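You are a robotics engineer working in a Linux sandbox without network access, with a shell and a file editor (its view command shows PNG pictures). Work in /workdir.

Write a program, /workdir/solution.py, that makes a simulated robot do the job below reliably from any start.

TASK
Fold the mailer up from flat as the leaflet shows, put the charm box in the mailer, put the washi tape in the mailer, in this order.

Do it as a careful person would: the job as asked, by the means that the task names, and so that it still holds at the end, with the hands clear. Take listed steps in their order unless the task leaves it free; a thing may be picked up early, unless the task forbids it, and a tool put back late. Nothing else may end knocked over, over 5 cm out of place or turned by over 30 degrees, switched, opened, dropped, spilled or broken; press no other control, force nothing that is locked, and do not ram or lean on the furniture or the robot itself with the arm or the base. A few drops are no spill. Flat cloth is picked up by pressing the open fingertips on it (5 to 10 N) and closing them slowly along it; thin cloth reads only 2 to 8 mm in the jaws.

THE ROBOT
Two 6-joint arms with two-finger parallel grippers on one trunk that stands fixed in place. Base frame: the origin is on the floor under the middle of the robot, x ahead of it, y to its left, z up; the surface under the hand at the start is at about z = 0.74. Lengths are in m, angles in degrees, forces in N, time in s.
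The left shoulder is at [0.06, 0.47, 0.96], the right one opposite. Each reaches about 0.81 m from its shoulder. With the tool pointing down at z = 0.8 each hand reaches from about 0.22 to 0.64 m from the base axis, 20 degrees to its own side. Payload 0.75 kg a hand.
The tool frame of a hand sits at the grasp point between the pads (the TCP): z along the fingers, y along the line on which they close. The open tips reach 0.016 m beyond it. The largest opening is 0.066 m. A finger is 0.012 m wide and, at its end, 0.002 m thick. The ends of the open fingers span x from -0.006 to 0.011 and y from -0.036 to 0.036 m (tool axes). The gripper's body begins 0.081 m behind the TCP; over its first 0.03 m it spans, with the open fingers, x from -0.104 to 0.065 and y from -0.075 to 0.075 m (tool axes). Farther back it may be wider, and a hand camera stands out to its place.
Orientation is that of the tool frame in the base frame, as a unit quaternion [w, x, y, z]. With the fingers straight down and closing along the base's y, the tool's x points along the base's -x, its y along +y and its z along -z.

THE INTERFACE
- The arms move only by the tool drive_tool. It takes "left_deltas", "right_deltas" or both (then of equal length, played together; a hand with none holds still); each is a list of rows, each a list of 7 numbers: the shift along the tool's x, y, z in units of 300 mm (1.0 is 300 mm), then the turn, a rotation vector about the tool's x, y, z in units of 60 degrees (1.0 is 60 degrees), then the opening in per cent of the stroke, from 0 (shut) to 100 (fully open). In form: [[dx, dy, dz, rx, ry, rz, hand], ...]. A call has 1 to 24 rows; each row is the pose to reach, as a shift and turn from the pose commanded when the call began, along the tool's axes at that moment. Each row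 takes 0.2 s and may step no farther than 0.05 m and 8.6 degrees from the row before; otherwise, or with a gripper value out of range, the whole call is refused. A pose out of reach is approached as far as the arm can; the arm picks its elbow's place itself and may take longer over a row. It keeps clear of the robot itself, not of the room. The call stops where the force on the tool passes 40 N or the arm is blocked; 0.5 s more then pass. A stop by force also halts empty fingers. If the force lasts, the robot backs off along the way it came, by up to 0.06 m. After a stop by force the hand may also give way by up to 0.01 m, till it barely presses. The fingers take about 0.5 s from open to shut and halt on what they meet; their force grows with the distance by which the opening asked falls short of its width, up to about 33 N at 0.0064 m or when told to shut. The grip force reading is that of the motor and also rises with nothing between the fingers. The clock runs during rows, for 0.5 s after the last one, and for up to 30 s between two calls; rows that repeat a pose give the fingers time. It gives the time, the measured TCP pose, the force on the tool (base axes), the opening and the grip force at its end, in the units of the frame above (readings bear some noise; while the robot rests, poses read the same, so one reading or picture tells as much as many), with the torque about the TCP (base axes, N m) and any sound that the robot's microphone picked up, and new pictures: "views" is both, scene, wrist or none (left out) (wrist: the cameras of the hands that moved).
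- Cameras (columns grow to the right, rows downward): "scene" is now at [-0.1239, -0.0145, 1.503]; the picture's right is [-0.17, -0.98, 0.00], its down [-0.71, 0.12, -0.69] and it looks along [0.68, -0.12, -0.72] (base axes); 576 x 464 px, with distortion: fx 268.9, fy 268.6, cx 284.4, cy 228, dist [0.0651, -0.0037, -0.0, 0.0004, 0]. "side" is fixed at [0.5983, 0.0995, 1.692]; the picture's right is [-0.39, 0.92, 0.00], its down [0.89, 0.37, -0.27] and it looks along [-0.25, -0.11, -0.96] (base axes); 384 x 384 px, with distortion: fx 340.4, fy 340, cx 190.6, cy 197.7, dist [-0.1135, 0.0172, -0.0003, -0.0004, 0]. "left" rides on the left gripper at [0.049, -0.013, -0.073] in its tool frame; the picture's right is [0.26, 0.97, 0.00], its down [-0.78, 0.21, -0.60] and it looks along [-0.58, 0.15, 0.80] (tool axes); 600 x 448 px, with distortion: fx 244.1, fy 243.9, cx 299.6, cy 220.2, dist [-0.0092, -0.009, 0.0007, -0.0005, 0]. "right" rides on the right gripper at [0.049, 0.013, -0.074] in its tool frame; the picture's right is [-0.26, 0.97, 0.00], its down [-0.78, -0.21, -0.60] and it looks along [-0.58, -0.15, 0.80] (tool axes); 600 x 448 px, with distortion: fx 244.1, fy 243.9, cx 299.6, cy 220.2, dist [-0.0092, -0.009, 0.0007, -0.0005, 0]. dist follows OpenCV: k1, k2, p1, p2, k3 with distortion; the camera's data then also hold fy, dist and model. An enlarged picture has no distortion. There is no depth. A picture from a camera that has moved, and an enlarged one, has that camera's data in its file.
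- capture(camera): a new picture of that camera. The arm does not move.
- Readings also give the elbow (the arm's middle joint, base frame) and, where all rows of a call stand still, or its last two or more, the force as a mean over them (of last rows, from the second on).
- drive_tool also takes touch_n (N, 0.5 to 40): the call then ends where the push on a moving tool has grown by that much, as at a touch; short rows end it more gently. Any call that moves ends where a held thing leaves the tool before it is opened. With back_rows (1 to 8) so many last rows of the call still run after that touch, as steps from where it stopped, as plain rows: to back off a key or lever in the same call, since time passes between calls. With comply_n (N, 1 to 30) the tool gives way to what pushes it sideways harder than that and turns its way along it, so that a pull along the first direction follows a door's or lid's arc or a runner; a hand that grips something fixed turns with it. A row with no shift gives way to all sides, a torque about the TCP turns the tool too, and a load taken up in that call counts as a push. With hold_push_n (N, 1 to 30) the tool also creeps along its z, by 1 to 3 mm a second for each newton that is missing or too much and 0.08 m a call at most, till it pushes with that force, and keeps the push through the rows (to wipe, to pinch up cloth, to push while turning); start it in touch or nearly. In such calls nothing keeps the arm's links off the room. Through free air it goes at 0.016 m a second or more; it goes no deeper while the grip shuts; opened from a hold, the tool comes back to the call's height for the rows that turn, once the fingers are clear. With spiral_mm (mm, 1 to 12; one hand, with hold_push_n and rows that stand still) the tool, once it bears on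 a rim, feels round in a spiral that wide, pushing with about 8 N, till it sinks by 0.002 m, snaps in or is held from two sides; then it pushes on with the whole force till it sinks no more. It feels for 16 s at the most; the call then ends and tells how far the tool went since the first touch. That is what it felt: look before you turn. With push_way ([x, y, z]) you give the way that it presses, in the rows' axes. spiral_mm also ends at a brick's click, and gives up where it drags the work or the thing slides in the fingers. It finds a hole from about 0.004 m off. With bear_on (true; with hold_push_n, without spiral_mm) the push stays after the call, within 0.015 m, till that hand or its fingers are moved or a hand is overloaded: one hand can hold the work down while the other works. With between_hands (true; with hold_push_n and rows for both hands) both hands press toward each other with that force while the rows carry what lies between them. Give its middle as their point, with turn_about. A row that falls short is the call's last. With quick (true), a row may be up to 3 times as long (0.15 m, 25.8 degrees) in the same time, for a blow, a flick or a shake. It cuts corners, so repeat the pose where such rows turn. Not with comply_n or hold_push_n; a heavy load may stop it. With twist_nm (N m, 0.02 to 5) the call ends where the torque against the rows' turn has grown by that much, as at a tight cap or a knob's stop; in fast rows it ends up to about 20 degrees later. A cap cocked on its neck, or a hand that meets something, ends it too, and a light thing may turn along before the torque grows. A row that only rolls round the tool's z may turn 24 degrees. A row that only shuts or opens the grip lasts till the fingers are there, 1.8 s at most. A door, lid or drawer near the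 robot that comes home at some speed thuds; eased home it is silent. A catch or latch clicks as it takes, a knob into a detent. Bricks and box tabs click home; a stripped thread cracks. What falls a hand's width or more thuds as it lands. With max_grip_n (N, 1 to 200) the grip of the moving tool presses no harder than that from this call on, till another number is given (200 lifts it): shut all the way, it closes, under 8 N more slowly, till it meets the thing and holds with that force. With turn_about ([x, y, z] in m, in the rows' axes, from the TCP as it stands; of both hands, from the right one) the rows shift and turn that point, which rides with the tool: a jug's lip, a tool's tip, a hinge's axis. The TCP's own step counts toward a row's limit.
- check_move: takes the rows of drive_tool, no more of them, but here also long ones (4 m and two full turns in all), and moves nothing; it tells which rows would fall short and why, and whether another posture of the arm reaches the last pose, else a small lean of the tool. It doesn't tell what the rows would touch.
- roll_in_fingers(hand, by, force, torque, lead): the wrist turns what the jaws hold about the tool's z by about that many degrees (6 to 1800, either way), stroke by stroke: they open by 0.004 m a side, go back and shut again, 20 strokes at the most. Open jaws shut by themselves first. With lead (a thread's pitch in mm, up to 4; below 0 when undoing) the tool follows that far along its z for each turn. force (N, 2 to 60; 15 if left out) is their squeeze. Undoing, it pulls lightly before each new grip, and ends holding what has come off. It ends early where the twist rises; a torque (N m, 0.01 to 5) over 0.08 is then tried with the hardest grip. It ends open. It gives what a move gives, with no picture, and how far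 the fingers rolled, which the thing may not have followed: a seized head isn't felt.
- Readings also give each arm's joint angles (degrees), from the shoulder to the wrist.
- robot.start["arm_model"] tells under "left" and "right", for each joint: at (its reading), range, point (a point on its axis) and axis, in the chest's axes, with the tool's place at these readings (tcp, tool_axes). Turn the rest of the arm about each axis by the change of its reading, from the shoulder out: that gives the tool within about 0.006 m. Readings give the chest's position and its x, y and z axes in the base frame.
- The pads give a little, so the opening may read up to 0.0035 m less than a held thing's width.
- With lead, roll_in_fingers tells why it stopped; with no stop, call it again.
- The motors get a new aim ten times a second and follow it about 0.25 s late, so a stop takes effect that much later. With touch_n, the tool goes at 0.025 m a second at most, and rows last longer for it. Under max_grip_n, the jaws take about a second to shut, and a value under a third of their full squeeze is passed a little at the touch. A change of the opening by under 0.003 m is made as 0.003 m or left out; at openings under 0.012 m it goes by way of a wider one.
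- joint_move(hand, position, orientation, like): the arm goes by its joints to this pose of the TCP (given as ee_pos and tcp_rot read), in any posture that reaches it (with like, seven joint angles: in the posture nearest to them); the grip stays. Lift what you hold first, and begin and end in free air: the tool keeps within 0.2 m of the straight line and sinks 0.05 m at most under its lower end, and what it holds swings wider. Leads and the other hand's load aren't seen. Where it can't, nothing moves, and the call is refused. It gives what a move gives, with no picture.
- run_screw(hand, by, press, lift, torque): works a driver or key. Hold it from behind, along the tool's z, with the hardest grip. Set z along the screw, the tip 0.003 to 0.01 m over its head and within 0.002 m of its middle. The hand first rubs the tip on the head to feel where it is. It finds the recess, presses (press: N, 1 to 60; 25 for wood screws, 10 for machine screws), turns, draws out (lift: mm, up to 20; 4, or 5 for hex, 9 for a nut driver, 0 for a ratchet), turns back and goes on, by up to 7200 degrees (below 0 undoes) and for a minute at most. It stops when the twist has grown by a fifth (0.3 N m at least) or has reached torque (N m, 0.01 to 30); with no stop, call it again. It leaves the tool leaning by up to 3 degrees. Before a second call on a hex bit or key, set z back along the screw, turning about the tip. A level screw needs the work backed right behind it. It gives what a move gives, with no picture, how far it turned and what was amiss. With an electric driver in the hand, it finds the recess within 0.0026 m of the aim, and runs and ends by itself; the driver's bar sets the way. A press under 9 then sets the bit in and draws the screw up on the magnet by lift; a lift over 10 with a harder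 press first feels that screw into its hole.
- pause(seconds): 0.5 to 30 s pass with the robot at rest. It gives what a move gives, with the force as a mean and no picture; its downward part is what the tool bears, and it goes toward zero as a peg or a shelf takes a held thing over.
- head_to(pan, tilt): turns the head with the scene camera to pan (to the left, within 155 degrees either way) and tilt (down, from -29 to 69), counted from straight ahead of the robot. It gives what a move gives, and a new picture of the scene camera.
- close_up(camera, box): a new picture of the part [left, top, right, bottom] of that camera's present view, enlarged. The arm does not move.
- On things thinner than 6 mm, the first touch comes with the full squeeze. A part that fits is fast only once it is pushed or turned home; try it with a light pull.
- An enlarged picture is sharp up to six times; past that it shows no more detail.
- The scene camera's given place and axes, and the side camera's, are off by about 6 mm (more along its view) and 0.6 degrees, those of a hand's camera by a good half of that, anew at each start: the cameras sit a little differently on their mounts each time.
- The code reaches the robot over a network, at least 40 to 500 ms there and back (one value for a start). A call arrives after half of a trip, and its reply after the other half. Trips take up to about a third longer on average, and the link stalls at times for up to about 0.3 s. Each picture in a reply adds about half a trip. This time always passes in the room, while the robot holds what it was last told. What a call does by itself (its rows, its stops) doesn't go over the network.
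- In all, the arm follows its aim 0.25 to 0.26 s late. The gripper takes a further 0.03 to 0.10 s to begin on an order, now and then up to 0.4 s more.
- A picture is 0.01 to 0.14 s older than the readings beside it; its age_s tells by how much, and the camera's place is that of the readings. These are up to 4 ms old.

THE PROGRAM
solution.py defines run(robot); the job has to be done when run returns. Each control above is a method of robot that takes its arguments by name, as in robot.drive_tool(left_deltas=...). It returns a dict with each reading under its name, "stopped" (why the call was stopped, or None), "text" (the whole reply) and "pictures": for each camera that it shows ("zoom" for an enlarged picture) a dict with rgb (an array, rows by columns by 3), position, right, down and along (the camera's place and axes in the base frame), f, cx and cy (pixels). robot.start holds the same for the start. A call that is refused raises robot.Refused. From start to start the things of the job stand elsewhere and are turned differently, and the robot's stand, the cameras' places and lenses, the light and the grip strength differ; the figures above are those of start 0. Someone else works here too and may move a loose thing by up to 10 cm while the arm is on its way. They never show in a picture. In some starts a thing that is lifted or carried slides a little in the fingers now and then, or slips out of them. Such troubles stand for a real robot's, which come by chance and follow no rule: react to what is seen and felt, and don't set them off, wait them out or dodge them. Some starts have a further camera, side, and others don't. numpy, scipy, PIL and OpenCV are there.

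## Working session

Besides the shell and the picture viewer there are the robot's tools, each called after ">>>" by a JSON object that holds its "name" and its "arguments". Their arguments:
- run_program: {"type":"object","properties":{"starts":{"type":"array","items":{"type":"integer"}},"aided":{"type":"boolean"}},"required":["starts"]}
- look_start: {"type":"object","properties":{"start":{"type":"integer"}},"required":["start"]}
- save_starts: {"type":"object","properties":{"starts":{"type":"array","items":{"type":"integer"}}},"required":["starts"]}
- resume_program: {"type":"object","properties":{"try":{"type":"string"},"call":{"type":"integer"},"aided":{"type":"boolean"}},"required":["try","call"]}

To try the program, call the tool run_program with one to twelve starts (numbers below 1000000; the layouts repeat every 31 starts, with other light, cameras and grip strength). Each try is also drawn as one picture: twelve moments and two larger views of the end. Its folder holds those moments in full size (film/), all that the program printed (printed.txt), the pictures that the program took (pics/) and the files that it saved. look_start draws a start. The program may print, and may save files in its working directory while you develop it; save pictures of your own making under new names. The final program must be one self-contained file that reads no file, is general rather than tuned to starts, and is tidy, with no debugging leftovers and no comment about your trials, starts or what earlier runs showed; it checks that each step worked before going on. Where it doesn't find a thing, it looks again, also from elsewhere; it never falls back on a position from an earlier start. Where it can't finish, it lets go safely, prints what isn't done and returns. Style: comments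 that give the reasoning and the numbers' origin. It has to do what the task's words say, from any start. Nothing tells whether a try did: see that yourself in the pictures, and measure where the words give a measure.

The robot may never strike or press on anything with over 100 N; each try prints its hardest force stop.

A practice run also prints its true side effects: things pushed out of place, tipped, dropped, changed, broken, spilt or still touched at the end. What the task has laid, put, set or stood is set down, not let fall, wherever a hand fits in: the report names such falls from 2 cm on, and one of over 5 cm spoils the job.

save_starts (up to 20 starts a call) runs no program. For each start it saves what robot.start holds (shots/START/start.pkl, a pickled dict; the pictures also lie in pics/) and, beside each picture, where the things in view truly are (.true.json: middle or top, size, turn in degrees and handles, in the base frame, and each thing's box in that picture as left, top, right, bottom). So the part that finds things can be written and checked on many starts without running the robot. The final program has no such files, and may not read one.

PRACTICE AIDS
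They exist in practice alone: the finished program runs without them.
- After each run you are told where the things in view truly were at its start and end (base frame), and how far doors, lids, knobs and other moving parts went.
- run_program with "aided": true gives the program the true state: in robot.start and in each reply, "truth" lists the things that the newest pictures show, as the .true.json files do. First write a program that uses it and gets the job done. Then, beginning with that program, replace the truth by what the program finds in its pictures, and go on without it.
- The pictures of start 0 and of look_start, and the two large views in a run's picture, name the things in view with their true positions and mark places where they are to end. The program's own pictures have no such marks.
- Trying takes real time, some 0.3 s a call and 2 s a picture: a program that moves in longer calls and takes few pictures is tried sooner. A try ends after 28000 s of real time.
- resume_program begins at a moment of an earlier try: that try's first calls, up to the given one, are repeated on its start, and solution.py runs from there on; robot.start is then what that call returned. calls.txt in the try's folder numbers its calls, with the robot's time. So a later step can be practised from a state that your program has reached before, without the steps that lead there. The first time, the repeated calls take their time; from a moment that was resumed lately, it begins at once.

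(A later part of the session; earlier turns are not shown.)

```bash
cd /workdir/src; cat f_fold.py
```

```text
# ---------------------------------------------------------------- folding

HOLD = 14           # presses the floor down firmly enough against any of the folds
CURLED = 45         # a side wall curled by more than this has been rolled before


def rest_after(peak):
    """A crease gives elastically for some 14 degrees and keeps about 0.62 of the rest."""
    return 0.62 * (peak - 14)


def side_wall_point(outer, curl, along):
    """y and z of a point in the middle of the inner panel's card, so far from its crease."""
    rim = min(0.85 * curl, 97) if outer >= 90 else curl / 2     # the first crease gives first
    return [SIDE_CREASE, CARD / 2] + OUTER * polar(outer) + RIM * polar(outer + rim) + along * polar(outer + curl)


class Folder:
    """The single folds, in the mailer's frame. One hand works while the other holds the mailer down.

    Each takes the number of attempts made at it before, and returns the outcomes to look for.
    """

    def __init__(self, rig, eyes):
        self.rig, self.eyes = rig, eyes
        self.hand = self.spot = self.holder_axes = None
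        self.clicks = Counter()     # heard at each end since its side wall was last rolled

    def held(self, z=CARD, press=HOLD, pull=(0, 0)):
        """An aim for the holder; pull meets the worker's push, so that the mailer stays put."""
        return Aim((*self.spot, z), self.holder_axes, push=(*pull, -press))

    def work(self, path, holder=None, **options):
        paths = {self.hand: path, -self.hand: holder} if holder else {self.hand: path}
        heard = self.rig.clicks
        try:
            self.rig.move(self.eyes.mailer.place, paths, **options)
        finally:
            self.clicks[self.hand] += self.rig.clicks - heard
        return self.rig.arms[self.hand]

    def begin(self, hand, first, spot, lean):
        """Hover, make sure of the mailer, put the holder on its spot and the worker at its first aim."""
        self.hand, self.spot, self.holder_axes = hand, (spot[0], -hand * spot[1]), jaws_along(-hand, lean, 5)
        x, y, z = first.tip
        self.work([replace(first, tip=(x, y, max(HOVER, z) + 0.01), swing=True)],
                  [replace(self.held(HOVER + 0.01, 0), swing=True)], step=0.04)
        self.eyes.confirm()
        self.work([replace(first, tip=(x, y, z + up)) for up in (0.04, 0.008, 0)],
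                  [self.held(0.04, 0), self.held(0.011, 0), self.held(press=0), self.held()], step=0.02)

    def end(self):
        self.rig.move(self.eyes.mailer.place, {-self.hand: [self.held(press=0), self.held(HOVER + 0.02, 0)]}, step=0.03)

    def drag(self, goal, attempt):
        """Slide the mailer to that place with both shut hands, on side walls that still lie or else on the floor."""
        def both(z, press=0, swing=False):
            spots = {hand: (0.15, 20) if self.eyes.mailer.folds["side", hand] < 30 else (0.07, 10) for hand in (LEFT, RIGHT)}
            return {hand: [Aim((0, y * hand, z), jaws_across(hand, lean, 10), push=(0, 0, -press), swing=swing)]
                    for hand, (y, lean) in spots.items()}

        start = self.eyes.mailer.place
        self.rig.move(start, both(HOVER, swing=True), step=0.04)
        self.eyes.confirm()
        self.rig.move(start, both(0.02), step=0.03)
        touch = CARD + 0.0025       # a leaning finger touches with its corner
        self.rig.move(start, both(touch), step=0.008)
        self.rig.move(start, both(touch, 6 + attempt))
        # The soft arms trail by about 8 mm under the table's friction.
        beyond = start.towards(goal, 1 + 0.008 / max(start.distance(goal), 0.016))
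        self.rig.move(beyond, both(touch, 6 + attempt), step=0.01)
        self.rig.move(goal, {hand: path + both(HOVER)[hand] for hand, path in both(0.012).items()}, step=0.03)
        self.eyes.mailer = Mailer(goal, self.eyes.mailer.folds)
        return []

    def lift_by_edge(self, hand, edge, angles, spot, lean):
        """Lift a panel that lies flat: the outer finger's pad pushes on its cut edge and takes it along.

        edge(angle) is where the edge is as the panel rises. The pad meets the edge almost squarely,
        leaning just enough to keep the other finger off the card.
        """
        def aim(angle, out=0.0, up=0.0, push=0.0, down=0.0):
            x, y, z = edge(angle)
            return Aim((x, hand * (y + out), z - CARD / 2 + up), jaws_along(hand, 9), 0.056, hand,
                       (0, -hand * push, -down))

        def against(push):
            return self.held(pull=(0, hand * push / 2))

        self.begin(hand, aim(0, 0.008), spot, lean)
        # The tip bears on the table, or it would ride up over the thin edge.
        push = 4.5
        arm = self.work([aim(0, 0.008, down=4), aim(0, down=4), aim(0, push=push, down=4)],
                        [self.held(), self.held(), against(push)], step=0.005)
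        # The joints' friction takes an unknown part of the push; the gripper's motor feels the rest.
        while arm.grip_force < 4 and push < 9:
            push += min(2, 0.9 * (4.5 - arm.grip_force))
            self.work([aim(0, push=push, down=4)], [against(push)])
        # Once the edge is up, the full push would buckle the creases.
        pushes = [push * max(0.55, 1 - edge(angle)[2] / 0.08) for angle in angles]
        self.work([aim(angle, push=push) for angle, push in zip(angles, pushes)], [*map(against, pushes)],
                  step=0.012, wait=1)
        top = angles[-1]
        self.work([aim(0.75 * top, 0.009), aim(0.6 * top, 0.02), aim(0.6 * top, 0.025, 0.04),
                   aim(0, 0.01, HOVER + 0.02)], [self.held()])
        self.end()

    def lift_ear(self, side, attempt):
        """A long wall is too stiff to rise by its edge, so its left ear is raised as a handle."""
        self.lift_by_edge(LEFT, lambda angle: about_cross_crease((0.093, EAR_CREASE + EAR_LENGTH, CARD / 2),
                                                                 EAR_CREASE, angle) * [side, 1, 1],
                          (0, 2, 4, 6, 9, 12, 15, 18, 21, 24, 28, 32, 36, 40, 44), (0.093 * side, 0.05), 35)
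        return [{("ear", side, LEFT): rest_after(44)}]

    def crank_wall(self, side, attempt):
        """Pinch the raised ear at 45 degrees, where it is stiff, and lever the long wall up by it."""
        axes = jaws_along(LEFT, 45, -10 if side == BACK else 20)    # the pitch keeps the wrist in its range
        ear, top = self.eyes.mailer.folds["ear", side, LEFT], 58

        def under(y):   # half way between the table, on which the tip would jam, and the ear's edge
            return Aim((0.1 * side, y, EAR_LENGTH / 2 * polar(max(ear, 16))[1]), axes, 0.034, LEFT)

        def gripping(angle, gap=CARD, along=0.028, lift=0.0):
            return Aim(on_ear((0.1, EAR_CREASE + along, CARD / 2), angle, 45) * [side, 1, 1],
                       turn(-side * angle * DEG * Y) @ axes, gap, 0,
                       (-side * lift * polar(angle)[1], 0, lift * polar(angle)[0]), squeeze=gap == CARD)

        self.begin(LEFT, under(0.182), (-0.015 * side, 0.05), 35)
        self.work([under(0.146)], step=0.012)
        angle = 0
        if self.work([gripping(0)], step=0.008, wait=2).opening > 0.0008:       # the card reads 1.9 mm
            angle = rest_after(top) + 3
            self.work([gripping(a, lift=min(a / 3.5, 4)) for a in (7, 14, 25, 35, 45, top)] + [gripping(angle)], step=0.01)
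        self.work([gripping(angle, 0.04), gripping(angle, 0.04), gripping(angle, 0.04, 0.14)], step=0.02)
        self.end()
        return [{("wall", side): rest_after(top), ("ear", side, LEFT): 22}]

    def flatten_ear(self, side, attempt):
        """Press the ear back, or it would be folded under when its wall is pushed over."""
        wall = self.eyes.mailer.folds["wall", side]

        def on(ear, up=0.0, press=0.0):
            tip = on_ear((0.088, EAR_CREASE + 0.05, CARD), wall, ear) * [side, 1, 1] + Z * up
            return Aim(tip, jaws_along(LEFT, 10, 5), push=(0, 0, -press))

        self.begin(LEFT, on(self.eyes.mailer.folds["ear", side, LEFT], 0.006), (-0.015 * side, 0.05), 35)
        self.work([on(10), on(-3 - 2 * attempt, press=1.5), on(10), on(10, 0.09)], step=0.015)
        self.end()
        return [{("wall", side): wall - 7, ("ear", side, LEFT): 8}]

    def fold_wall(self, side, attempt):
        """Push the long wall over as far as it goes, about 160 degrees: it springs back upright."""
        rest = self.eyes.mailer.folds["wall", side]

        def at(x, z, pitch=0.0, push=0.0, angle=0.0):
            """The outer finger, measured from the crease, pushing square to a wall at that angle."""
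            return Aim((side * (WALL_CREASE + x), 0.04, CARD / 2 + z), jaws_across(LEFT, 25, -side * pitch), 0.045, side,
                       (-side * push * polar(angle)[1], 0, push * polar(angle)[0]))

        def on_edge(angle, below, push):    # the pad, pitched under the wall, slides on its edge
            x, z = WALL_HEIGHT * polar(angle)
            return at(x - below * np.tan(8 * DEG) + 0.001, max(z - below, 0.008), 12, push, angle)

        def on_face(angle, push, radius=0.05):
            return at(*(radius * polar(angle) + CARD / 2 * polar(angle - 90)), 0, push, angle + 10 * (angle > 90))

        def push_through(path, **options):
            self.work(path, [self.held(pull=(-aim.push[0] / 2, 0)) for aim in path], **options)

        if rest < 65:
            path = [at(WALL_HEIGHT + 0.012, 0.008, 12), on_edge(rest, 0.019, 0)]
            path += [on_edge(*step) for step in ((40, 0.019, 1.5), (55, 0.018, 3), (70, 0.015, 3.3)) if step[0] > rest]
        else:
            path = [on_face(rest - 18, 0)]
        self.begin(LEFT, path[0], (-0.015 * side, 0.05), 35)
        path += [on_face(88, 3.5), on_face(102, 4), on_face(112, 5.5)]
        # The ears bind on the side walls and give way in jerks, so the last part is pushed twice. There the
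        # worker itself presses the mailer down, and the holder eases off so as not to be stopped by the jerks.
        for lead in (path, [on_face(145, 4, 0.054), on_face(122, 2), on_face(110, 1)]):
            push_through(lead + [on_face(122, 5)], step=0.012)
            self.work([on_face(angle, push, 0.054) for angle, push in ((135, 6), (145, 9), (152, 13), (157, 17 + min(attempt, 2)))],
                      [self.held(press=7)], step=0.005, wait=2)
        self.work([on_face(150, 4, 0.054), on_face(130, 2.5), on_face(105, 1), on_face(85, 0), on_face(70, 0),
                   on_face(78, 0, 0.115)], [self.held()], step=0.02)
        self.end()
        # The ears are bent outwards on the way, as they meet the side walls.
        return [{("wall", side): wall, ("ear", side, LEFT): ear, ("ear", side, RIGHT): ear}
                for wall, ear in ((88, -38), (75, -5))]

    def tuck_ear(self, side, end, attempt):
        """Swing the ear in and pinch it flat against its wall: it springs back square to it."""
        rest = self.eyes.mailer.folds["ear", side, end]
        outer, inner = side * end, -side * end      # the fingers outside and inside the long wall

        def at(x, y, gap, finger, z=0.014, push=(0, 0)):
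            return Aim((side * x, end * y, z), jaws_across(end, 30), gap, finger, (side * push[0], end * push[1], 0))

        def on(ear, gap, finger, radius, push=1.5):
            # The finger is 11 mm wide, so its near corner touches the ear.
            cos, sin = polar(ear)
            return at(WALL_CREASE - radius * sin + CARD / 2 * cos,
                      EAR_CREASE + radius * cos + CARD / 2 * sin + 0.0048 * np.clip(ear / 15, -1, 1),
                      gap, finger, push=(-push * cos, -push * sin))

        behind = at(0.028, 0.155, STROKE, inner)
        if rest < 55:
            self.begin(end, at(0.122, 0.128, STROKE, outer), (0, 0.06), 10)
            self.work([on(-50, STROKE, outer, 0.038, 0), on(-30, STROKE, outer, 0.038), on(0, 0.055, outer, 0.038)]
                      + [on(ear, 0.045, outer, 0.038) for ear in (25, 50, 75, 95, 115)], step=0.015)
            self.work([on(90, 0.045, outer, 0.038, 0), on(55, 0.045, outer, 0.038, 0), at(0.04, 0.155, STROKE, outer, 0.085),
                       at(0.028, 0.155, STROKE, inner, 0.085), behind])
        else:
            self.begin(end, behind, (0, 0.06), 10)
        self.work([on(70, STROKE, inner, 0.042, 0)] + [on(ear, gap, inner, 0.042) for ear, gap in
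                                                       ((95, STROKE), (120, 0.055), (140, 0.04), (155, 0.028))], step=0.015)
        self.work([replace(at(WALL_CREASE - CARD, 0.07, 0.008, 0), squeeze=True)], step=0.015, wait=2)
        self.work([at(WALL_CREASE - CARD, 0.07, 0.03, 0), on(140, 0.04, inner, 0.042, 0), on(115, STROKE, inner, 0.042, 0),
                   on(85, STROKE, inner, 0.042, 0), at(0.025, 0.125, STROKE, inner, HOVER)], step=0.02)
        self.end()
        return [{("ear", side, end): 93}]

    def lift_side_wall(self, end, attempt):
        """Raise the side wall far enough for a finger to get under it. All its creases give alike."""
        self.lift_by_edge(end, lambda angle: (0, *side_wall_point(angle, 1.8 * angle, INNER)),
                          (0, 0.7, 1.4, 2, 3, 4, 5.5, 7, 9, 11, 13, 16, 19, 22, 25, 28, 31), (0, 0.045), 14)
        return [{("side", end): 20, ("curl", end): 2}]

    def roll_side_wall(self, end, attempt):
        """Stand the side wall up, roll it over the ears, and lock it."""
        rest, curled = self.eyes.mailer.folds["side", end], max(20, self.eyes.mailer.folds["curl", end])

        def on(outer, curl, along, lean, gap, push=0.0):
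            """The inner finger on the outside of the inner panel."""
            normal = polar(outer + curl - 90)
            y, z = side_wall_point(outer, curl, along) + CARD / 2 * normal
            return Aim((0, end * y, z), jaws_along(end, lean), gap, -end,
                       (0, -end * push * normal[0], -push * normal[1]))

        def behind(outer, lean=45, gap=0.0):
            """The outer finger on the outside of the outer panel."""
            y, z = [SIDE_CREASE, CARD / 2] + 0.052 * polar(outer) + 0.003 * polar(outer - 90)
            return Aim((0, end * y, z), jaws_along(end, lean), gap, end)

        under = [Aim((0, end * y, 0.012), jaws_along(end, 35)) for y in (0.252, 0.215)]
        if curled < CURLED:
            # The jaws open as the wall curls, so that the outer finger passes about 1 cm outside it.
            path = [on(outer, curled, 0.035, 35, 0, 1.2) for outer in (20, 35, 50, 65, 80, 90) if outer > rest - 8]
            path += [on(90, 50, 0.038, 30, 0.054, 3), on(90, 75, 0.042, 25, 0.064, 3), on(90, 100, 0.046, 18, 0.064, 1)]
        else:
            # A push on the inner panel would only curl it more. So the wall is stood up by its outer
            # panel, and then the inner finger opens over its top.
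            path = [*map(behind, (14, 28, 48, 70)), behind(70, 50, 0.058), behind(80, 35, 0.058), on(90, 100, 0.046, 18, 0.058)]
        self.clicks[end] = 0
        self.begin(end, under[0], (0, 0.045), 14)
        self.work(under + path + [on(90, 120, 0.05, 10, 0.056), on(90, 140, 0.05, 8, 0.046), on(90, 148, 0.052, 4, 0.04),
                                  on(90, 155, 0.054, 0, 0.032)], step=0.014)
        return self.clinch(end)

    def astride(self, end, gap, z=0.014, press=0.0):
        return Aim((0, end * (SIDE_CREASE - RIM / 2), z), jaws_along(end, 0), gap, push=(0, 0, -press),
                   squeeze=gap < 0.012)

    def clinch(self, end):
        """Pinch the rolled wall shut, and slide the pinch down: that draws the tabs into their slots."""
        arm = self.rig.arms[end]
        # The tabs scrape over the floor and may jam; each new pinch takes them farther.
        for _ in range(4):
            self.work([self.astride(end, 0.01)], step=0.01, wait=4, max_grip_n=200)
            for press in (10, 15, 20, 25):
                # The two walls and the ears between them read 8.5 mm.
                if 0.006 < arm.opening < 0.0115 and self.clicks[end] < 2:
                    self.work([self.astride(end, 0.01, press=press)], wait=2, max_grip_n=14)
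            self.work([self.astride(end, 0.01)])
            if self.clicks[end] >= 2 or arm.opening < 0.006:
                break
            self.work([self.astride(end, max(arm.opening + 0.004, 0.014))], wait=2)
        # Wide open, the jaws cannot take a wall along that springs back.
        self.work([self.astride(end, STROKE), self.astride(end, STROKE, HOVER + 0.02)], step=0.03, max_grip_n=200)
        self.end()
        return [{("side", end): 90, ("curl", end): 180}, {("side", end): 47, ("curl", end): 100}]

    def lock_side_wall(self, end, attempt):
        """For a wall that stays rolled, though its tabs have not clicked."""
        self.begin(end, self.astride(end, STROKE), (0, 0.045), 14)
        return self.clinch(end)
```

```bash
cd /workdir/src; cat h_job.py; cat steps.sh retries.sh sel.sh raw.py dev.sh exp.sh x_ends.py x_lift.py
```

```text
# ---------------------------------------------------------------- the job

# The arms reach round the back wall only with the mailer near them, and round everything else
# only with it a little farther off. Found by tracing the joints through the folds.
STATIONS = {BACK: Place(0.397, 0.012, 6), FRONT: Place(0.457, 0, -6)}
# x and y ranges, in the mailer's frame, of the blank and of where a hand comes as low as the things.
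BLANK_AREA = [((-0.13, 0.13), (-0.168, 0.168)), ((-0.068, 0.068), (-0.243, 0.243))]
HAND_AREA = {BACK: [((0.06, 0.16), (0.1, 0.31))],
             FRONT: [((-0.18, -0.07), (0.1, 0.31)), ((-0.02, 0.02), (-0.3, 0.3))]}
# Where the things go in the mailer; the jaws close along these y, which keeps the fingers off
# the walls and off the first thing.
SPOTS = {CHARM_BOX: Place(0, 0.028, 0), WASHI_TAPE: Place(0, -0.045, 90)}
ATTEMPTS = 7


def points_in(areas, place):
    return place.to_base([(x, y, 0) for xs, ys in areas for x in np.linspace(*xs, 14) for y in np.linspace(*ys, 40)])


class Job:
    def __init__(self, robot):
        self.rig = Rig(robot)
        self.eyes = Eyes(self.rig)
        self.folder = Folder(self.rig, self.eyes)
        self.carrier = Carrier(self.rig, self.eyes)
        self.stations = STATIONS
        self.attempts = Counter()

    def count(self, name, *which):
        """The number of earlier attempts at this; gives up after too many."""
        self.attempts[(name, *which)] += 1
        if self.attempts[(name, *which)] > ATTEMPTS:
            raise GiveUp(f"{ATTEMPTS} attempts to {name.replace('_', ' ')} have failed")
        return self.attempts[(name, *which)] - 1

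    def withdraw(self):
        """Let go and draw back along the fingers. The lower hand goes last, as it may hold the mailer down."""
        for arm in sorted(self.rig.arms.values(), key=lambda arm: -arm.fingertip()[2]):
            tip, tool = BASE.from_base(arm.fingertip()), arm.forward(arm.reading + arm.offset)[1]
            back = tip - 0.04 * tool[:, 2]
            gap = min(STROKE, arm.opening + 0.012) if arm.opening > 0.001 else 0.0
            path = [Aim(point, tool, gap) for point in (tip, tip, tip, back, back + Z * max(0, HOVER + 0.03 - back[2]))]
            with suppress(Blocked):
                self.rig.move(BASE, {arm.hand: path}, step=0.02, max_grip_n=200)

    def choose_stations(self):
        """Shift the work sideways where that keeps it clear of a thing that must stay."""
        things = [self.eyes.find(kind) for kind in SPOTS]
        room = Room(self.eyes.overview(), things)

        def clearance(stations):    # beside the mailer; in front it may overhang the table's edge
            points = np.vstack([points_in(BLANK_AREA + HAND_AREA[side], place) for side, place in stations.items()])
            return min(room.around(points[points[:, 0] > 0.38]).min(), 0.012)

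        self.stations = max(({side: place.changed("y", by) for side, place in STATIONS.items()}
                             for by in (0, 0.01, -0.01, 0.02, -0.02)), key=clearance)

    def make_room(self):
        """Set the things to pack aside where the blank will sweep or a hand come near them."""
        stops = [self.eyes.mailer.place, self.stations[BACK], self.stations[FRONT]]
        sweep = [a.towards(b, part) for a, b in zip(stops, stops[1:]) for part in np.linspace(0, 1, 5)]
        area = cKDTree(np.vstack([points_in(BLANK_AREA, place) for place in sweep]
                                 + [points_in(HAND_AREA[side], place) for side, place in self.stations.items()])[:, :2])
        for kind in SPOTS:
            reach = kind.width * (0.5 if kind.is_round else 0.71) + 0.012
            while area.query((thing := self.eyes.find(kind)).place.point)[0] < reach:
                self.count("set aside the " + kind.name)
                room = Room(self.eyes.overview(), [thing])
                spots = np.c_[room.x.ravel(), room.y.ravel()]
                spots = spots[(area.query(spots)[0] > reach + 0.012) & (room.around(spots) > 0.07) & (spots[:, 0] < 0.58)]
                if not len(spots):
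                    print(f"There is no room to set the {kind.name} aside.")
                    break
                spot = spots[np.argmin(np.linalg.norm(spots - thing.place.point, axis=1))]
                free = room.around(np.linspace(thing.place.point, spot, 20)).min() > 0.04
                self.attempt(self.carrier.carry, thing, Place(*spot), room, 0.012 if free else 0.05)

    def attempt(self, action, *arguments):
        """The action's result, or else the trouble that has ended it."""
        try:
            return action(*arguments)
        except (Blocked, Moved) as trouble:
            print(f"{action.__name__}: {trouble}")
            self.withdraw()
            return trouble

    def next_for_wall(self, side):
        folds, folder = self.eyes.mailer.folds, self.folder
        wall, ear = folds["wall", side], folds["ear", side, LEFT]
        # A wall that leans out holds its ears up in the way of the side walls; some degrees do no harm.
        if wall > 88 - 1.5 * self.attempts["fold_wall", side]:
            return None
        if wall < 12:
            return folder.lift_ear if ear < 14 else folder.crank_wall, side
        return folder.flatten_ear if ear > 13 and wall < 65 else folder.fold_wall, side

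    def next_for_ends(self):
        folds, folder = self.eyes.mailer.folds, self.folder
        for end in (LEFT, RIGHT):
            for side in (BACK, FRONT):
                if folds["ear", side, end] < 75 and folds["side", end] < 30:
                    return folder.tuck_ear, side, end
        for end in (LEFT, RIGHT):
            if folds["side", end] < 12 and folds["curl", end] < CURLED:
                return folder.lift_side_wall, end
            if folds["side", end] < 72:     # unless it is caught inside, a rolled wall springs back to 50 degrees
                return folder.roll_side_wall, end
            if folder.clicks[end] < 2 and self.attempts["lock_side_wall", end] < 3:
                return folder.lock_side_wall, end
        return None

    def fold_until_done(self, choose, station):
        """Make the fold that the pictures call for, and look again, till there is none."""
        self.make_room()
        self.eyes.look()
        while step := choose():
            fold, *arguments = step
            mailer, drags = self.eyes.mailer, ("drag", *arguments, fold.__name__)
            # With both side walls up, two hands no longer fit on the mailer to drag it.
            if (mailer.place.distance(station) > 0.018 + 0.006 * self.attempts[drags]
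                    and min(mailer.folds["side", end] for end in (LEFT, RIGHT)) < 30):
                outcomes = self.attempt(self.folder.drag, station, self.count(*drags))
            else:
                outcomes = self.attempt(fold, *arguments, self.count(fold.__name__, *arguments))
            if isinstance(outcomes, Blocked):       # anything may have happened, or a thing lies in the way
                self.eyes.look([mailer.folds])
                self.make_room()
            self.eyes.look([] if isinstance(outcomes, Exception) else outcomes)

    def fold(self):
        self.eyes.calibrate()
        self.choose_stations()
        for side in (BACK, FRONT):
            self.fold_until_done(partial(self.next_for_wall, side), self.stations[side])
        self.fold_until_done(self.next_for_ends, self.stations[FRONT])
        for end in (LEFT, RIGHT):
            if self.folder.clicks[end] < 2:
                print(f"The {HAND_NAME[end]} side wall stays rolled, but not both its tabs were heard to click.")

    def pack(self, kind):
        set_down = False
        while True:
            thing = self.eyes.find(kind)
            mailer = self.eyes.locate()
            inside = -beyond_walls(mailer, thing.place.to_base(Z))
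            # A thing that has fallen in is set down properly, unless it lies too near a wall for the fingers.
            if inside > 0.008 and (set_down or inside < 0.045):
                return
            self.count("pack the " + kind.name)
            goal = Place(*mailer.place.to_base((*SPOTS[kind].point, 0))[:2], mailer.place.yaw + SPOTS[kind].yaw)
            room = Room(self.eyes.overview(), [thing])
            set_down = not self.attempt(self.carrier.carry, thing, goal, room, OVER_WALLS, CARD)


def run(robot):
    job = Job(robot)
    steps = [("fold the mailer", job.fold)] + [(f"put the {kind.name} in", partial(job.pack, kind)) for kind in SPOTS]
    for number, (_, step) in enumerate(steps):
        try:
            step()
        except (GiveUp, Blocked, robot.Refused) as trouble:
            print(f"Stopped: {trouble}. Not done: {', '.join(name for name, _ in steps[number:])}.")
            with suppress(Blocked, robot.Refused):
                job.withdraw()
                job.eyes.raise_hands()
            return
    print("The mailer is folded, and the charm box and the washi tape are in it.")
#!/bin/bash
# one line per step: the step and the true state after it
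for d in /workdir/runs/$1*; do echo == $d; awk '/^[a-z]/{if(l)print l; l=$0; sub(/ after/,"",l); sub(/ t=.*/,"",l); gsub(/Place\([^)]*\)|Thing\(.*/,"",l)} /^ !!/{l=l" !!"substr($0,4,70)} /^     true/{t=$0; gsub(/ +/," ",t); l=l" ->"substr(t,6)} /click/{l=l" CLICK"} /thud/{l=l" THUD"} END{print l}' $d/log.txt; done
#!/bin/bash
# steps that were retried or stopped
/workdir/src/steps.sh $1 | awk '/^==/{print;next}{if($0~/, [1-9]\]/ && $1!="drag" && $1!="tuck_ear" || $0~/!!/ || $1=="lock_side_wall" || $0~/tuck_ear \[-?1, -?1, [1-9]/ || $0~/^drag \[, [2-9]/)print}' | cut -c1-120
#!/bin/bash
# usage: sel.sh RUN FROM TO
awk -v a=$2 -v b=$3 '/^  #/{n=substr($1,2)+0} {if(n>=a&&n<=b)print}' /workdir/runs/$1*/log.txt | sed 's/ *stops so far.*N//; s/(the readings are.*//' | cut -c1-${4:-200}
# usage: raw.py RUN a b
exec(open('/workdir/src/off.py').read())
R=Run(sys.argv[1])
for n,name,k,r in R.calls:
    if int(sys.argv[2])<=n<=int(sys.argv[3]) and name=='drive_tool':
        print(n,*[f"{h[0]} F{r[h+'_force']} T{r[h+'_torque']} q{np.round(np.delete(r[h+'_joint angles'],2)).astype(int).tolist()}" for h in('left','right') if h+'_deltas' in k])
#!/bin/bash
# usage: dev.sh [RUN CALL] ; extra python in $EXTRA
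cd /workdir/src; cat a_core.py b_see.py c_model.py d_things.py e_eyes.py f_fold.py g_pack.py h_job.py truth.py z_dev.py > /workdir/solution.py
if [ -n "$1" ]; then python3 - >> /workdir/solution.py <<P
import pickle,base64,glob
S=pickle.load(open(glob.glob('/workdir/runs/$1*')[0]+'/dev.pkl','rb'))['states']
print('RESUME=%r'%base64.b64encode(pickle.dumps(S[$2])))
P
fi
echo "$EXTRA" >> /workdir/solution.py
python3 -m py_compile /workdir/solution.py
#!/bin/bash
# usage: exp.sh RUN CALL < experiment code
EXTRA="$(cat)" /workdir/src/dev.sh $1 $2
def experiment(job):
    job.make_room=lambda:None
    job.attempts.clear()
    global ATTEMPTS; ATTEMPTS=2
    try: job.fold_until_done(job.next_for_ends, job.stations[FRONT])
    except GiveUp as e: print(e)
def lift(job, hand, edge, angles, spot, lean, grip, down=3, split=1, tlean=25, taper=True, step=0.012, gap=0.034):
    self=job.folder
    def aim(angle, out=0.0, up=0.0, push=0.0, down=0.0):
        x, y, z = edge(angle)
        return Aim((x, hand * (y + out), z - CARD / 2 + up), jaws_along(hand, tlean), gap, hand, (0, -hand * push, -down))
    def against(push): return self.held(pull=(0, hand * push / 2))
    self.begin(hand, aim(0, 0.008), spot, lean)
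    push = 4.5
    arm = self.work([aim(0, 0.008, down=down), aim(0, down=down), aim(0, push=push, down=down)], [self.held(), self.held(), against(push)], step=0.005)
    while arm.grip_force < grip - 0.5 and push < 9:
        push += min(2, 0.9 * (grip - arm.grip_force))
        self.work([aim(0, push=push, down=down)], [against(push)])
    say('push',push)
    pushes = [push * (min(1, 1.25 - angle / angles[-1]) if taper else 1) for angle in angles]
    A=[aim(angle, push=push) for angle, push in zip(angles, pushes)]; B=[*map(against, pushes)]
    for i in range(0,len(A),split): self.work(A[i:i+split],B[i:i+split],step=step)
    top = angles[-1]
    self.work([aim(0.75 * top, 0.009), aim(0.6 * top, 0.02), aim(0.6 * top, 0.025, 0.04), aim(0, 0.01, HOVER + 0.02)], [self.held()])
    self.end()
def ear_edge(side,end=1): return lambda angle: about_cross_crease((0.093, EAR_CREASE + EAR_LENGTH, CARD / 2), EAR_CREASE, angle) * [side, 1, 1]
def side_edge(angle): return (0, *side_wall_point(angle, 1.8 * angle, INNER))
def goto(job,side):
    for i in range(3):
        if job.eyes.mailer.place.distance(STATIONS[side])>0.018: job.folder.drag(STATIONS[side],i); job.eyes.look()
def result(tag): say('RESULT',tag,re.sub(' +',' ',fstr(true_folds(TAP.truth))))
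```

```bash
cd /workdir/src; ./steps.sh 068_start11 | cut -c1-200; ./sel.sh 068_start11 286 352 220
```

```text
== /workdir/runs/068_start11
make_room [] #23
carry [ -> nan 0 | 0 0 0 0 | 0 0 0 0
drag [, 0] #45 -> nan 0 | 0 0 0 0 | -0 -0 0 0
lift_ear [1, 0] #54 -> nan 0 | 10 0 0 0 | 0 0 0 0
lift_ear [1, 1] #63 -> nan 0 | 26 0 0 0 | 0 0 0 0
crank_wall [1, 0] #74 -> 21 nan | 26 0 0 0 | -0 0 0 0
flatten_ear [1, 0] #84 -> 20 nan | 13 0 0 0 | 0 0 0 0
drag [, 0] #91 -> 20 nan | 14 0 0 0 | 0 -0 0 0
flatten_ear [1, 1] #100 -> 19 nan | 11 0 0 0 | -0 0 0 0
fold_wall [1, 0] #107 -> 90 nan | -39 -39 0 1 | 0 0 1 0
make_room [] #118 -> 90 nan | -39 -39 0 1 | 0 0 1 0
drag [, 0] #126 -> 89 nan | -39 -39 0 1 | -0 -0 1 0
lift_ear [-1, 0] #135 -> 89 nan | -39 -39 21 1 | -0 0 1 0
crank_wall [-1, 0] #145 -> 89 nan | -39 -39 22 1 | -0 0 1 0
flatten_ear [-1, 0] #155 -> 89 nan | -39 -39 9 1 | 0 0 1 0
fold_wall [-1, 0] #162 !! fold_wall: Blocked stopped in row 8 (right hand): the force on the to
withdraw [] #167 -> nan 75 | -30 -38 -2 -6 | 0 0 1 0
make_room [] #171 -> 88 nan | -30 -38 -2 -6 | 0 0 1 0
drag [, 0] #179 -> nan 75 | -30 -38 -2 -6 | -0 -0 1 1
fold_wall [-1, 1] #188 -> nan 92 | -30 -38 -40 -40 | 0 0 0 0
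make_room [] #199 -> nan 92 | -30 -38 -40 -40 | 0 0 0 0
tuck_ear [1, 1, 0] #207 -> nan 92 | 92 -38 -40 -40 | 0 0 0 0
tuck_ear [-1, 1, 0] #218 -> nan 89 | 92 -38 92 -40 | 0 0 0 0
tuck_ear [1, -1, 0] #229 -> nan 89 | 92 91 92 -40 | 0 0 0 0
tuck_ear [-1, -1, 0] #240 -> nan 89 | 92 91 92 92 | 0 0 0 0
lift_side_wall [1, 0] #251 -> nan 89 | 92 91 92 92 | 0 0 5 0
lift_side_wall [1, 1] #261 -> nan 89 | 92 91 92 92 | 19 0 12 0
roll_side_wall [1, 0] #271 CLICK -> nan 89 | 90 91 90 92 | 90 0 179 0
lift_side_wall [-1, 0] #288 -> nan 89 | 90 91 90 92 | 90 1 179 -2
lift_side_wall [-1, 1] #297 -> nan 89 | 90 91 90 92 | 90 1 179 -1
lift_side_wall [-1, 2] #306 -> nan 89 | 90 91 90 92 | 90 0 179 -1
lift_side_wall [-1, 3] #315 -> nan 89 | 90 91 90 92 | 90 1 179 -2
lift_side_wall [-1, 4] #324 -> nan 89 | 90 91 90 92 | 90 0 179 -0
lift_side_wall [-1, 5] #333 -> nan 89 | 90 91 90 92 | 90 0 179 1
lift_side_wall [-1, 6] #342 -> nan 89 | 90 91 90 92 | 90 18 179 9
roll_side_wall [-1, 0] #351 CLICK -> nan 89 | 90 90 90 90 | 90 90 179 179
pack [Kind(name='charm box', width=0.05, thickness=0.026, is_round=False, coloured=0.012, tint=(0.14, 0.04))] #368
carry [
pack [Kind(name='washi tape', width=0.044, thickness=0.02, is_round=True, coloured=0.02, tint=(-0.7, -0.03))] #388
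carry [
  #286 t=704 8r R(0 -45 119) e(0 0 -1) g0.0/15.5 F3  88 89 | 90 91 90 92 | 90 0 179 0 rim 80/0 @468,6,-10 
  #287 t=708 18r L(-1 199 139) e(-1 -1 -1) g65.5/0.0 F7 R(-2 -200 140) e(-2 0 -0) g65.5/0.0 F6  nan 89 | 90 91 90 92 | 90 0 179 0 rim 80/0 @468,6,-10 
 LOOK #288 (464.0 3.8 -9.8) wrong 0.002 cpu 4.5 err(-3.6 -1.9 -0.0)
     est    88   90 |  92   91   94   93 |  90    0  185    0
     true  nan   89 |  90   91   90   92 |  90    0  179    0
lift_side_wall [-1, 0] after #288 t=707.9
  #289 t=717 17r L(-1 46 112) e(-1 1 2) g0.0/18.0 F9 R(1 -220 114) e(1 -1 -1) g56.6/0.0 F5  88 89 | 90 91 90 92 | 90 0 179 0 rim 80/0 @468,6,-10 
 conf #290 (464.0 3.8 -9.8) wrong 0.002 cpu 0.0 err(-3.6 -1.8 0.0)
  #291 t=721 11r L(-0 43 4) e(-0 -2 1) g0.0/18.2 F19 R(-1 -220 5) e(-1 -0 1) g56.6/0.1 F8  88 89 | 90 91 90 92 | 90 0 179 0 rim 80/0 @468,6,-10 
  #292 t=722 5r L(-0 43 4) e(-0 -2 1) g0.0/18.1 F19 R(0 -216 5) e(0 -5 0) g58.9/4.5 F23  88 89 | 90 91 90 92 | 90 0 179 0 rim 80/0 @468,6,-10 
  #293 t=728 24r L(-0 44 4) e(-0 -1 1) g0.0/18.0 F19 R(-3 -135 106) e(-3 7 2) g56.6/0.0 F6  88 89 | 90 91 90 92 | 90 1 179 -2 rim 80/-1 @468,6,-10 
  #294 t=730 7r L(-0 44 4) e(-0 -1 1) g0.0/18.3 F20 R(2 -226 124) e(2 -4 -0) g56.6/0.1 F6  88 89 | 90 91 90 92 | 90 1 179 -2 rim 80/-1 @468,6,-10 
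  #295 t=733 8r L(0 45 119) e(0 -0 -1) g0.0/18.0 F3  88 89 | 90 91 90 92 | 90 1 179 -2 rim 80/-1 @468,6,-10 
  #296 t=737 18r L(-0 199 140) e(-0 -1 -0) g65.8/0.0 F8 R(1 -202 141) e(1 -2 1) g65.5/0.2 F6  nan 89 | 90 91 90 92 | 90 1 179 -2 rim 80/-1 @468,6,-10 
 LOOK #297 (464.0 4.2 -9.6) wrong 0.003 cpu 2.8 err(-3.9 -1.8 -0.1)
     est    88   90 |  92   91   94   94 |  90    0  185    0
     true  nan   89 |  90   91   90   92 |  90    1  179   -2
lift_side_wall [-1, 1] after #297 t=737.0
  #298 t=745 17r L(-1 46 111) e(-1 1 1) g0.0/18.5 F8 R(0 -220 114) e(0 -0 -0) g56.6/0.1 F6  88 89 | 90 91 90 92 | 90 1 179 -2 rim 80/-1 @468,6,-10 
 conf #299 (464.0 4.2 -9.6) wrong 0.003 cpu 0.0 err(-4.0 -1.8 -0.1)
  #300 t=748 11r L(-1 44 4) e(-1 -1 1) g0.0/17.8 F20 R(-1 -219 5) e(-1 0 0) g56.8/0.2 F8  88 89 | 90 91 90 92 | 90 1 179 -2 rim 80/-1 @468,6,-10 
  #301 t=750 5r L(-1 44 4) e(-1 -1 1) g0.0/18.4 F21 R(-0 -216 5) e(-0 -4 0) g58.9/5.4 F21  88 89 | 90 91 90 92 | 90 1 179 -2 rim 80/-1 @468,6,-10 
  #302 t=756 24r L(-1 44 4) e(-1 -1 1) g0.0/17.9 F21 R(-3 -133 106) e(-3 8 2) g56.6/0.1 F7  88 89 | 90 91 90 92 | 90 1 179 -1 rim 80/-1 @469,6,-9 
  #303 t=758 7r L(-1 44 4) e(-1 -1 1) g0.0/18.5 F19 R(2 -226 124) e(2 -5 -0) g56.6/0.1 F7  88 89 | 90 91 90 92 | 90 1 179 -1 rim 80/-1 @469,6,-9 
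  #304 t=760 8r L(2 44 118) e(2 -1 -2) g0.0/18.6 F2  88 89 | 90 91 90 92 | 90 1 179 -1 rim 80/-1 @468,7,-9 
  #305 t=765 18r L(-1 198 140) e(-1 -2 -0) g66.0/0.0 F8 R(2 -202 140) e(2 -2 0) g65.5/0.0 F5  nan 89 | 90 91 90 92 | 90 1 179 -1 rim 80/-1 @468,7,-9 
 LOOK #306 (464.0 4.6 -9.2) wrong 0.002 cpu 2.5 err(-3.9 -2.3 -0.2)
     est    88   90 |  92   91   94   94 |  90    0  185    0
     true  nan   89 |  90   91   90   92 |  90    1  179   -1
lift_side_wall [-1, 2] after #306 t=764.7
  #307 t=772 17r L(-1 47 113) e(-1 2 3) g0.0/17.2 F7 R(0 -219 115) e(0 0 0) g56.6/0.1 F6  88 89 | 90 91 90 92 | 90 1 179 -1 rim 80/-1 @468,7,-9 
 conf #308 (464.0 4.6 -9.2) wrong 0.002 cpu 0.0 err(-4.0 -2.2 -0.2)
  #309 t=776 11r L(-1 45 4) e(-1 -0 1) g0.0/17.0 F19 R(-1 -220 5) e(-1 -1 0) g56.8/0.8 F10  88 89 | 90 91 90 92 | 90 1 179 -1 rim 80/-1 @468,7,-9 
  #310 t=777 5r L(-1 45 3) e(-1 -0 0) g0.0/17.4 F19 R(-0 -218 5) e(-0 -6 0) g59.1/5.7 F24  88 89 | 90 91 90 92 | 90 1 179 -1 rim 80/-1 @468,7,-9 
  #311 t=783 24r L(-1 45 4) e(-1 -0 1) g0.0/17.2 F20 R(-2 -135 107) e(-2 7 3) g56.6/0.1 F6  88 89 | 90 91 90 92 | 90 1 179 -1 rim 80/-0 @468,7,-9 
  #312 t=785 7r L(-1 45 4) e(-1 -0 1) g0.0/17.3 F22 R(2 -226 124) e(2 -5 -1) g56.6/0.0 F6  88 89 | 90 91 90 92 | 90 1 179 -1 rim 80/-0 @468,7,-9 
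  #313 t=788 8r L(-1 45 120) e(-1 0 0) g0.0/17.0 F3  88 89 | 90 91 90 92 | 90 0 179 -1 rim 80/-0 @468,7,-9 
  #314 t=792 18r L(1 199 139) e(1 -1 -1) g66.0/0.0 F8 R(1 -202 141) e(1 -2 1) g65.5/0.1 F6  nan 89 | 90 91 90 92 | 90 0 179 -1 rim 80/-0 @468,7,-9 
 LOOK #315 (463.6 5.0 -9.2) wrong 0.000 cpu 2.5 err(-4.3 -1.9 -0.2)
     est    88   90 |  92   90   94   94 |  90    0  185    0
     true  nan   89 |  90   91   90   92 |  90    0  179   -1
lift_side_wall [-1, 3] after #315 t=791.9
  #316 t=800 17r L(-0 45 110) e(-0 0 -0) g0.0/17.2 F9 R(-0 -220 113) e(-0 -0 -1) g55.7/0.0 F5  88 89 | 90 91 90 92 | 90 0 179 -1 rim 80/-0 @468,7,-9 
 conf #317 (463.6 5.0 -9.2) wrong 0.001 cpu 0.0 err(-4.2 -1.8 -0.1)
  #318 t=803 11r L(-1 44 4) e(-1 -1 1) g0.0/17.2 F18 R(-1 -219 5) e(-1 0 1) g55.7/0.1 F8  88 89 | 90 91 90 92 | 90 0 179 -1 rim 80/-0 @468,7,-9 
  #319 t=805 5r L(-1 44 4) e(-1 -1 1) g0.0/17.9 F21 R(0 -217 5) e(0 -5 0) g58.2/5.6 F24  88 89 | 90 91 90 92 | 90 0 179 -1 rim 80/-0 @468,7,-9 
  #320 t=810 24r L(-1 44 4) e(-1 -1 1) g0.0/17.2 F22 R(-3 -135 106) e(-3 7 2) g55.7/0.1 F6  88 89 | 90 91 90 92 | 90 1 179 -2 rim 80/-1 @468,7,-9 
  #321 t=812 7r L(-1 44 4) e(-1 -1 1) g0.0/17.0 F21 R(2 -227 124) e(2 -5 -1) g55.7/0.1 F6  88 89 | 90 91 90 92 | 90 1 179 -2 rim 80/-1 @468,7,-9 
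  #322 t=815 8r L(1 44 120) e(1 -1 0) g0.0/18.3 F3  88 89 | 90 91 90 92 | 90 1 179 -2 rim 80/-0 @467,7,-9 
  #323 t=819 18r L(1 200 140) e(1 -0 -0) g66.0/0.1 F7 R(2 -201 140) e(2 -1 -0) g64.6/0.0 F6  nan 89 | 90 91 90 92 | 90 1 179 -2 rim 80/-0 @467,7,-9 
 LOOK #324 (463.6 5.6 -8.8) wrong 0.000 cpu 2.6 err(-3.8 -1.4 -0.0)
     est    89   89 |  92   91   94   94 |  90    0  185    0
     true  nan   89 |  90   91   90   92 |  90    1  179   -2
lift_side_wall [-1, 4] after #324 t=819.3
  #325 t=827 17r L(0 46 112) e(0 1 2) g0.0/16.4 F6 R(0 -219 115) e(0 1 0) g55.7/0.0 F5  88 89 | 90 91 90 92 | 90 1 179 -2 rim 80/-0 @467,7,-9 
 conf #326 (463.6 5.6 -8.8) wrong 0.000 cpu 0.0 err(-3.8 -1.4 -0.0)
  #327 t=830 11r L(-1 45 4) e(-1 -0 1) g0.0/16.1 F19 R(-2 -221 5) e(-2 -1 0) g55.7/0.0 F7  88 89 | 90 91 90 92 | 90 1 179 -2 rim 80/-0 @467,7,-9 
  #328 t=832 5r L(-1 45 4) e(-1 -0 1) g0.0/16.5 F20 R(-1 -217 5) e(-1 -5 0) g57.5/4.7 F19  88 89 | 90 91 90 92 | 90 1 179 -2 rim 80/-0 @467,7,-9 
  #329 t=838 24r L(-1 45 4) e(-1 0 1) g0.0/16.3 F23 R(-3 -135 107) e(-3 7 3) g55.7/0.0 F5  88 89 | 90 91 90 92 | 90 0 179 -0 rim 80/0 @468,8,-8 
  #330 t=840 7r L(-1 45 4) e(-1 0 1) g0.0/16.6 F21 R(1 -226 123) e(1 -4 -1) g55.7/0.0 F7  88 89 | 90 91 90 92 | 90 0 179 -0 rim 80/0 @468,8,-8 
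  #331 t=842 8r L(0 45 120) e(0 -0 -0) g0.0/16.3 F2  88 89 | 90 91 90 92 | 90 0 179 -0 rim 80/0 @467,8,-8 
  #332 t=847 18r L(-0 200 139) e(-0 -0 -1) g66.0/0.1 F7 R(2 -202 140) e(2 -2 0) g64.6/0.1 F6  nan 89 | 90 91 90 92 | 90 0 179 -0 rim 80/0 @467,8,-8 
 LOOK #333 (464.0 6.0 -8.5) wrong 0.000 cpu 2.7 err(-3.5 -2.1 -0.2)
     est    89   89 |  92   91   94   93 |  90    0  185    0
     true  nan   89 |  90   91   90   92 |  90    0  179   -0
lift_side_wall [-1, 5] after #333 t=846.7
  #334 t=854 17r L(1 45 109) e(1 -0 -1) g0.0/17.9 F9 R(0 -220 113) e(0 -0 -1) g55.7/0.2 F5  88 89 | 90 91 90 92 | 90 0 179 -0 rim 80/0 @467,8,-8 
 conf #335 (464.0 6.0 -8.5) wrong 0.000 cpu 0.0 err(-3.4 -2.0 -0.2)
  #336 t=858 11r L(-1 45 4) e(-1 -0 1) g0.0/18.3 F20 R(-1 -221 5) e(-1 -1 0) g55.7/0.0 F8  88 89 | 90 91 90 92 | 90 0 179 -0 rim 80/0 @467,8,-8 
  #337 t=860 5r L(-1 45 4) e(-1 -0 1) g0.0/18.7 F19 R(0 -218 5) e(0 -6 0) g57.7/5.4 F21  88 89 | 90 91 90 92 | 90 0 179 -0 rim 80/0 @467,8,-8 
  #338 t=865 24r L(-1 45 4) e(-1 -0 1) g0.0/17.9 F22 R(-2 -136 107) e(-2 6 3) g55.7/0.0 F7  88 89 | 90 91 90 92 | 90 0 179 1 rim 80/1 @467,8,-8 
  #339 t=867 7r L(-1 45 4) e(-1 -0 1) g0.0/18.2 F20 R(1 -227 124) e(1 -5 -0) g55.7/0.0 F7  88 89 | 90 91 90 92 | 90 0 179 1 rim 80/1 @467,8,-8 
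  #340 t=870 8r L(-2 46 119) e(-2 1 -1) g0.0/17.4 F3  88 89 | 90 91 90 92 | 90 0 179 1 rim 80/1 @467,8,-8 
  #341 t=874 18r L(0 199 140) e(0 -1 -0) g65.8/0.0 F7 R(1 -200 140) e(1 -0 0) g64.6/0.0 F5  nan 89 | 90 91 90 92 | 90 0 179 1 rim 80/1 @467,8,-8 
 LOOK #342 (463.6 7.0 -8.5) wrong 0.000 cpu 2.6 err(-3.1 -1.1 -0.2)
     est    89   89 |  92   91   94   92 |  91    0  185    1
     true  nan   89 |  90   91   90   92 |  90    0  179    1
lift_side_wall [-1, 6] after #342 t=874.1
  #343 t=882 17r L(1 46 110) e(1 1 -0) g0.0/17.5 F5 R(1 -220 114) e(1 -0 -1) g55.7/0.0 F4  88 89 | 90 91 90 92 | 90 0 179 1 rim 80/1 @467,8,-8 
 conf #344 (463.6 7.0 -8.5) wrong 0.000 cpu 0.0 err(-3.2 -1.2 -0.3)
  #345 t=885 11r L(-0 44 4) e(-0 -1 1) g0.0/16.6 F19 R(-1 -222 4) e(-1 -2 -0) g55.7/0.2 F6  88 89 | 90 91 90 92 | 90 0 179 1 rim 80/1 @467,8,-8 
  #346 t=887 5r L(-0 44 4) e(-0 -1 1) g0.0/17.1 F20 R(0 -218 5) e(0 -7 0) g57.5/4.7 F20  88 89 | 90 91 90 92 | 90 0 179 1 rim 80/1 @467,8,-8 
  #347 t=892 24r L(-0 44 4) e(-0 -1 1) g0.0/16.6 F18 R(1 -140 107) e(1 2 3) g55.9/0.4 F8  88 89 | 90 91 90 92 | 90 46 179 32 rim 80/21 @467,9,-8 
  #348 t=895 7r L(-0 44 4) e(-0 -1 1) g0.0/17.1 F19 R(0 -223 123) e(0 -1 -2) g55.7/0.1 F6  88 89 | 90 91 90 92 | 90 18 179 9 rim 80/8 @467,9,-8 
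  #349 t=897 8r L(0 45 118) e(0 0 -2) g0.0/16.3 F2  88 89 | 90 91 90 92 | 90 18 179 9 rim 80/8 @467,9,-8 
  #350 t=902 18r L(0 198 141) e(0 -2 1) g66.0/0.2 F8 R(-0 -200 141) e(-0 -0 1) g64.6/0.1 F6  nan 89 | 90 91 90 92 | 90 18 179 9 rim 80/8 @467,9,-8 
 LOOK #351 (464.2 7.4 -8.1) wrong 0.000 cpu 2.7 err(-3.3 -1.4 -0.4)
     est    89   89 |  92   91   94   92 |  91   18  185    8
     true  nan   89 |  90   91   90   92 |  90   18  179    9
roll_side_wall [-1, 0] after #351 t=901.5
  #352 t=909 17r L(-0 46 112) e(-0 1 2) g0.0/15.9 F9 R(-2 -253 108) e(-2 -1 -2) g0.0/17.9 F2  88 89 | 90 91 90 92 | 90 18 179 9 rim 80/8 @467,9,-8 
 conf #353 (464.2 7.4 -8.1) wrong 0.000 cpu 0.0 err(-3.2 -1.2 -0.3)
```

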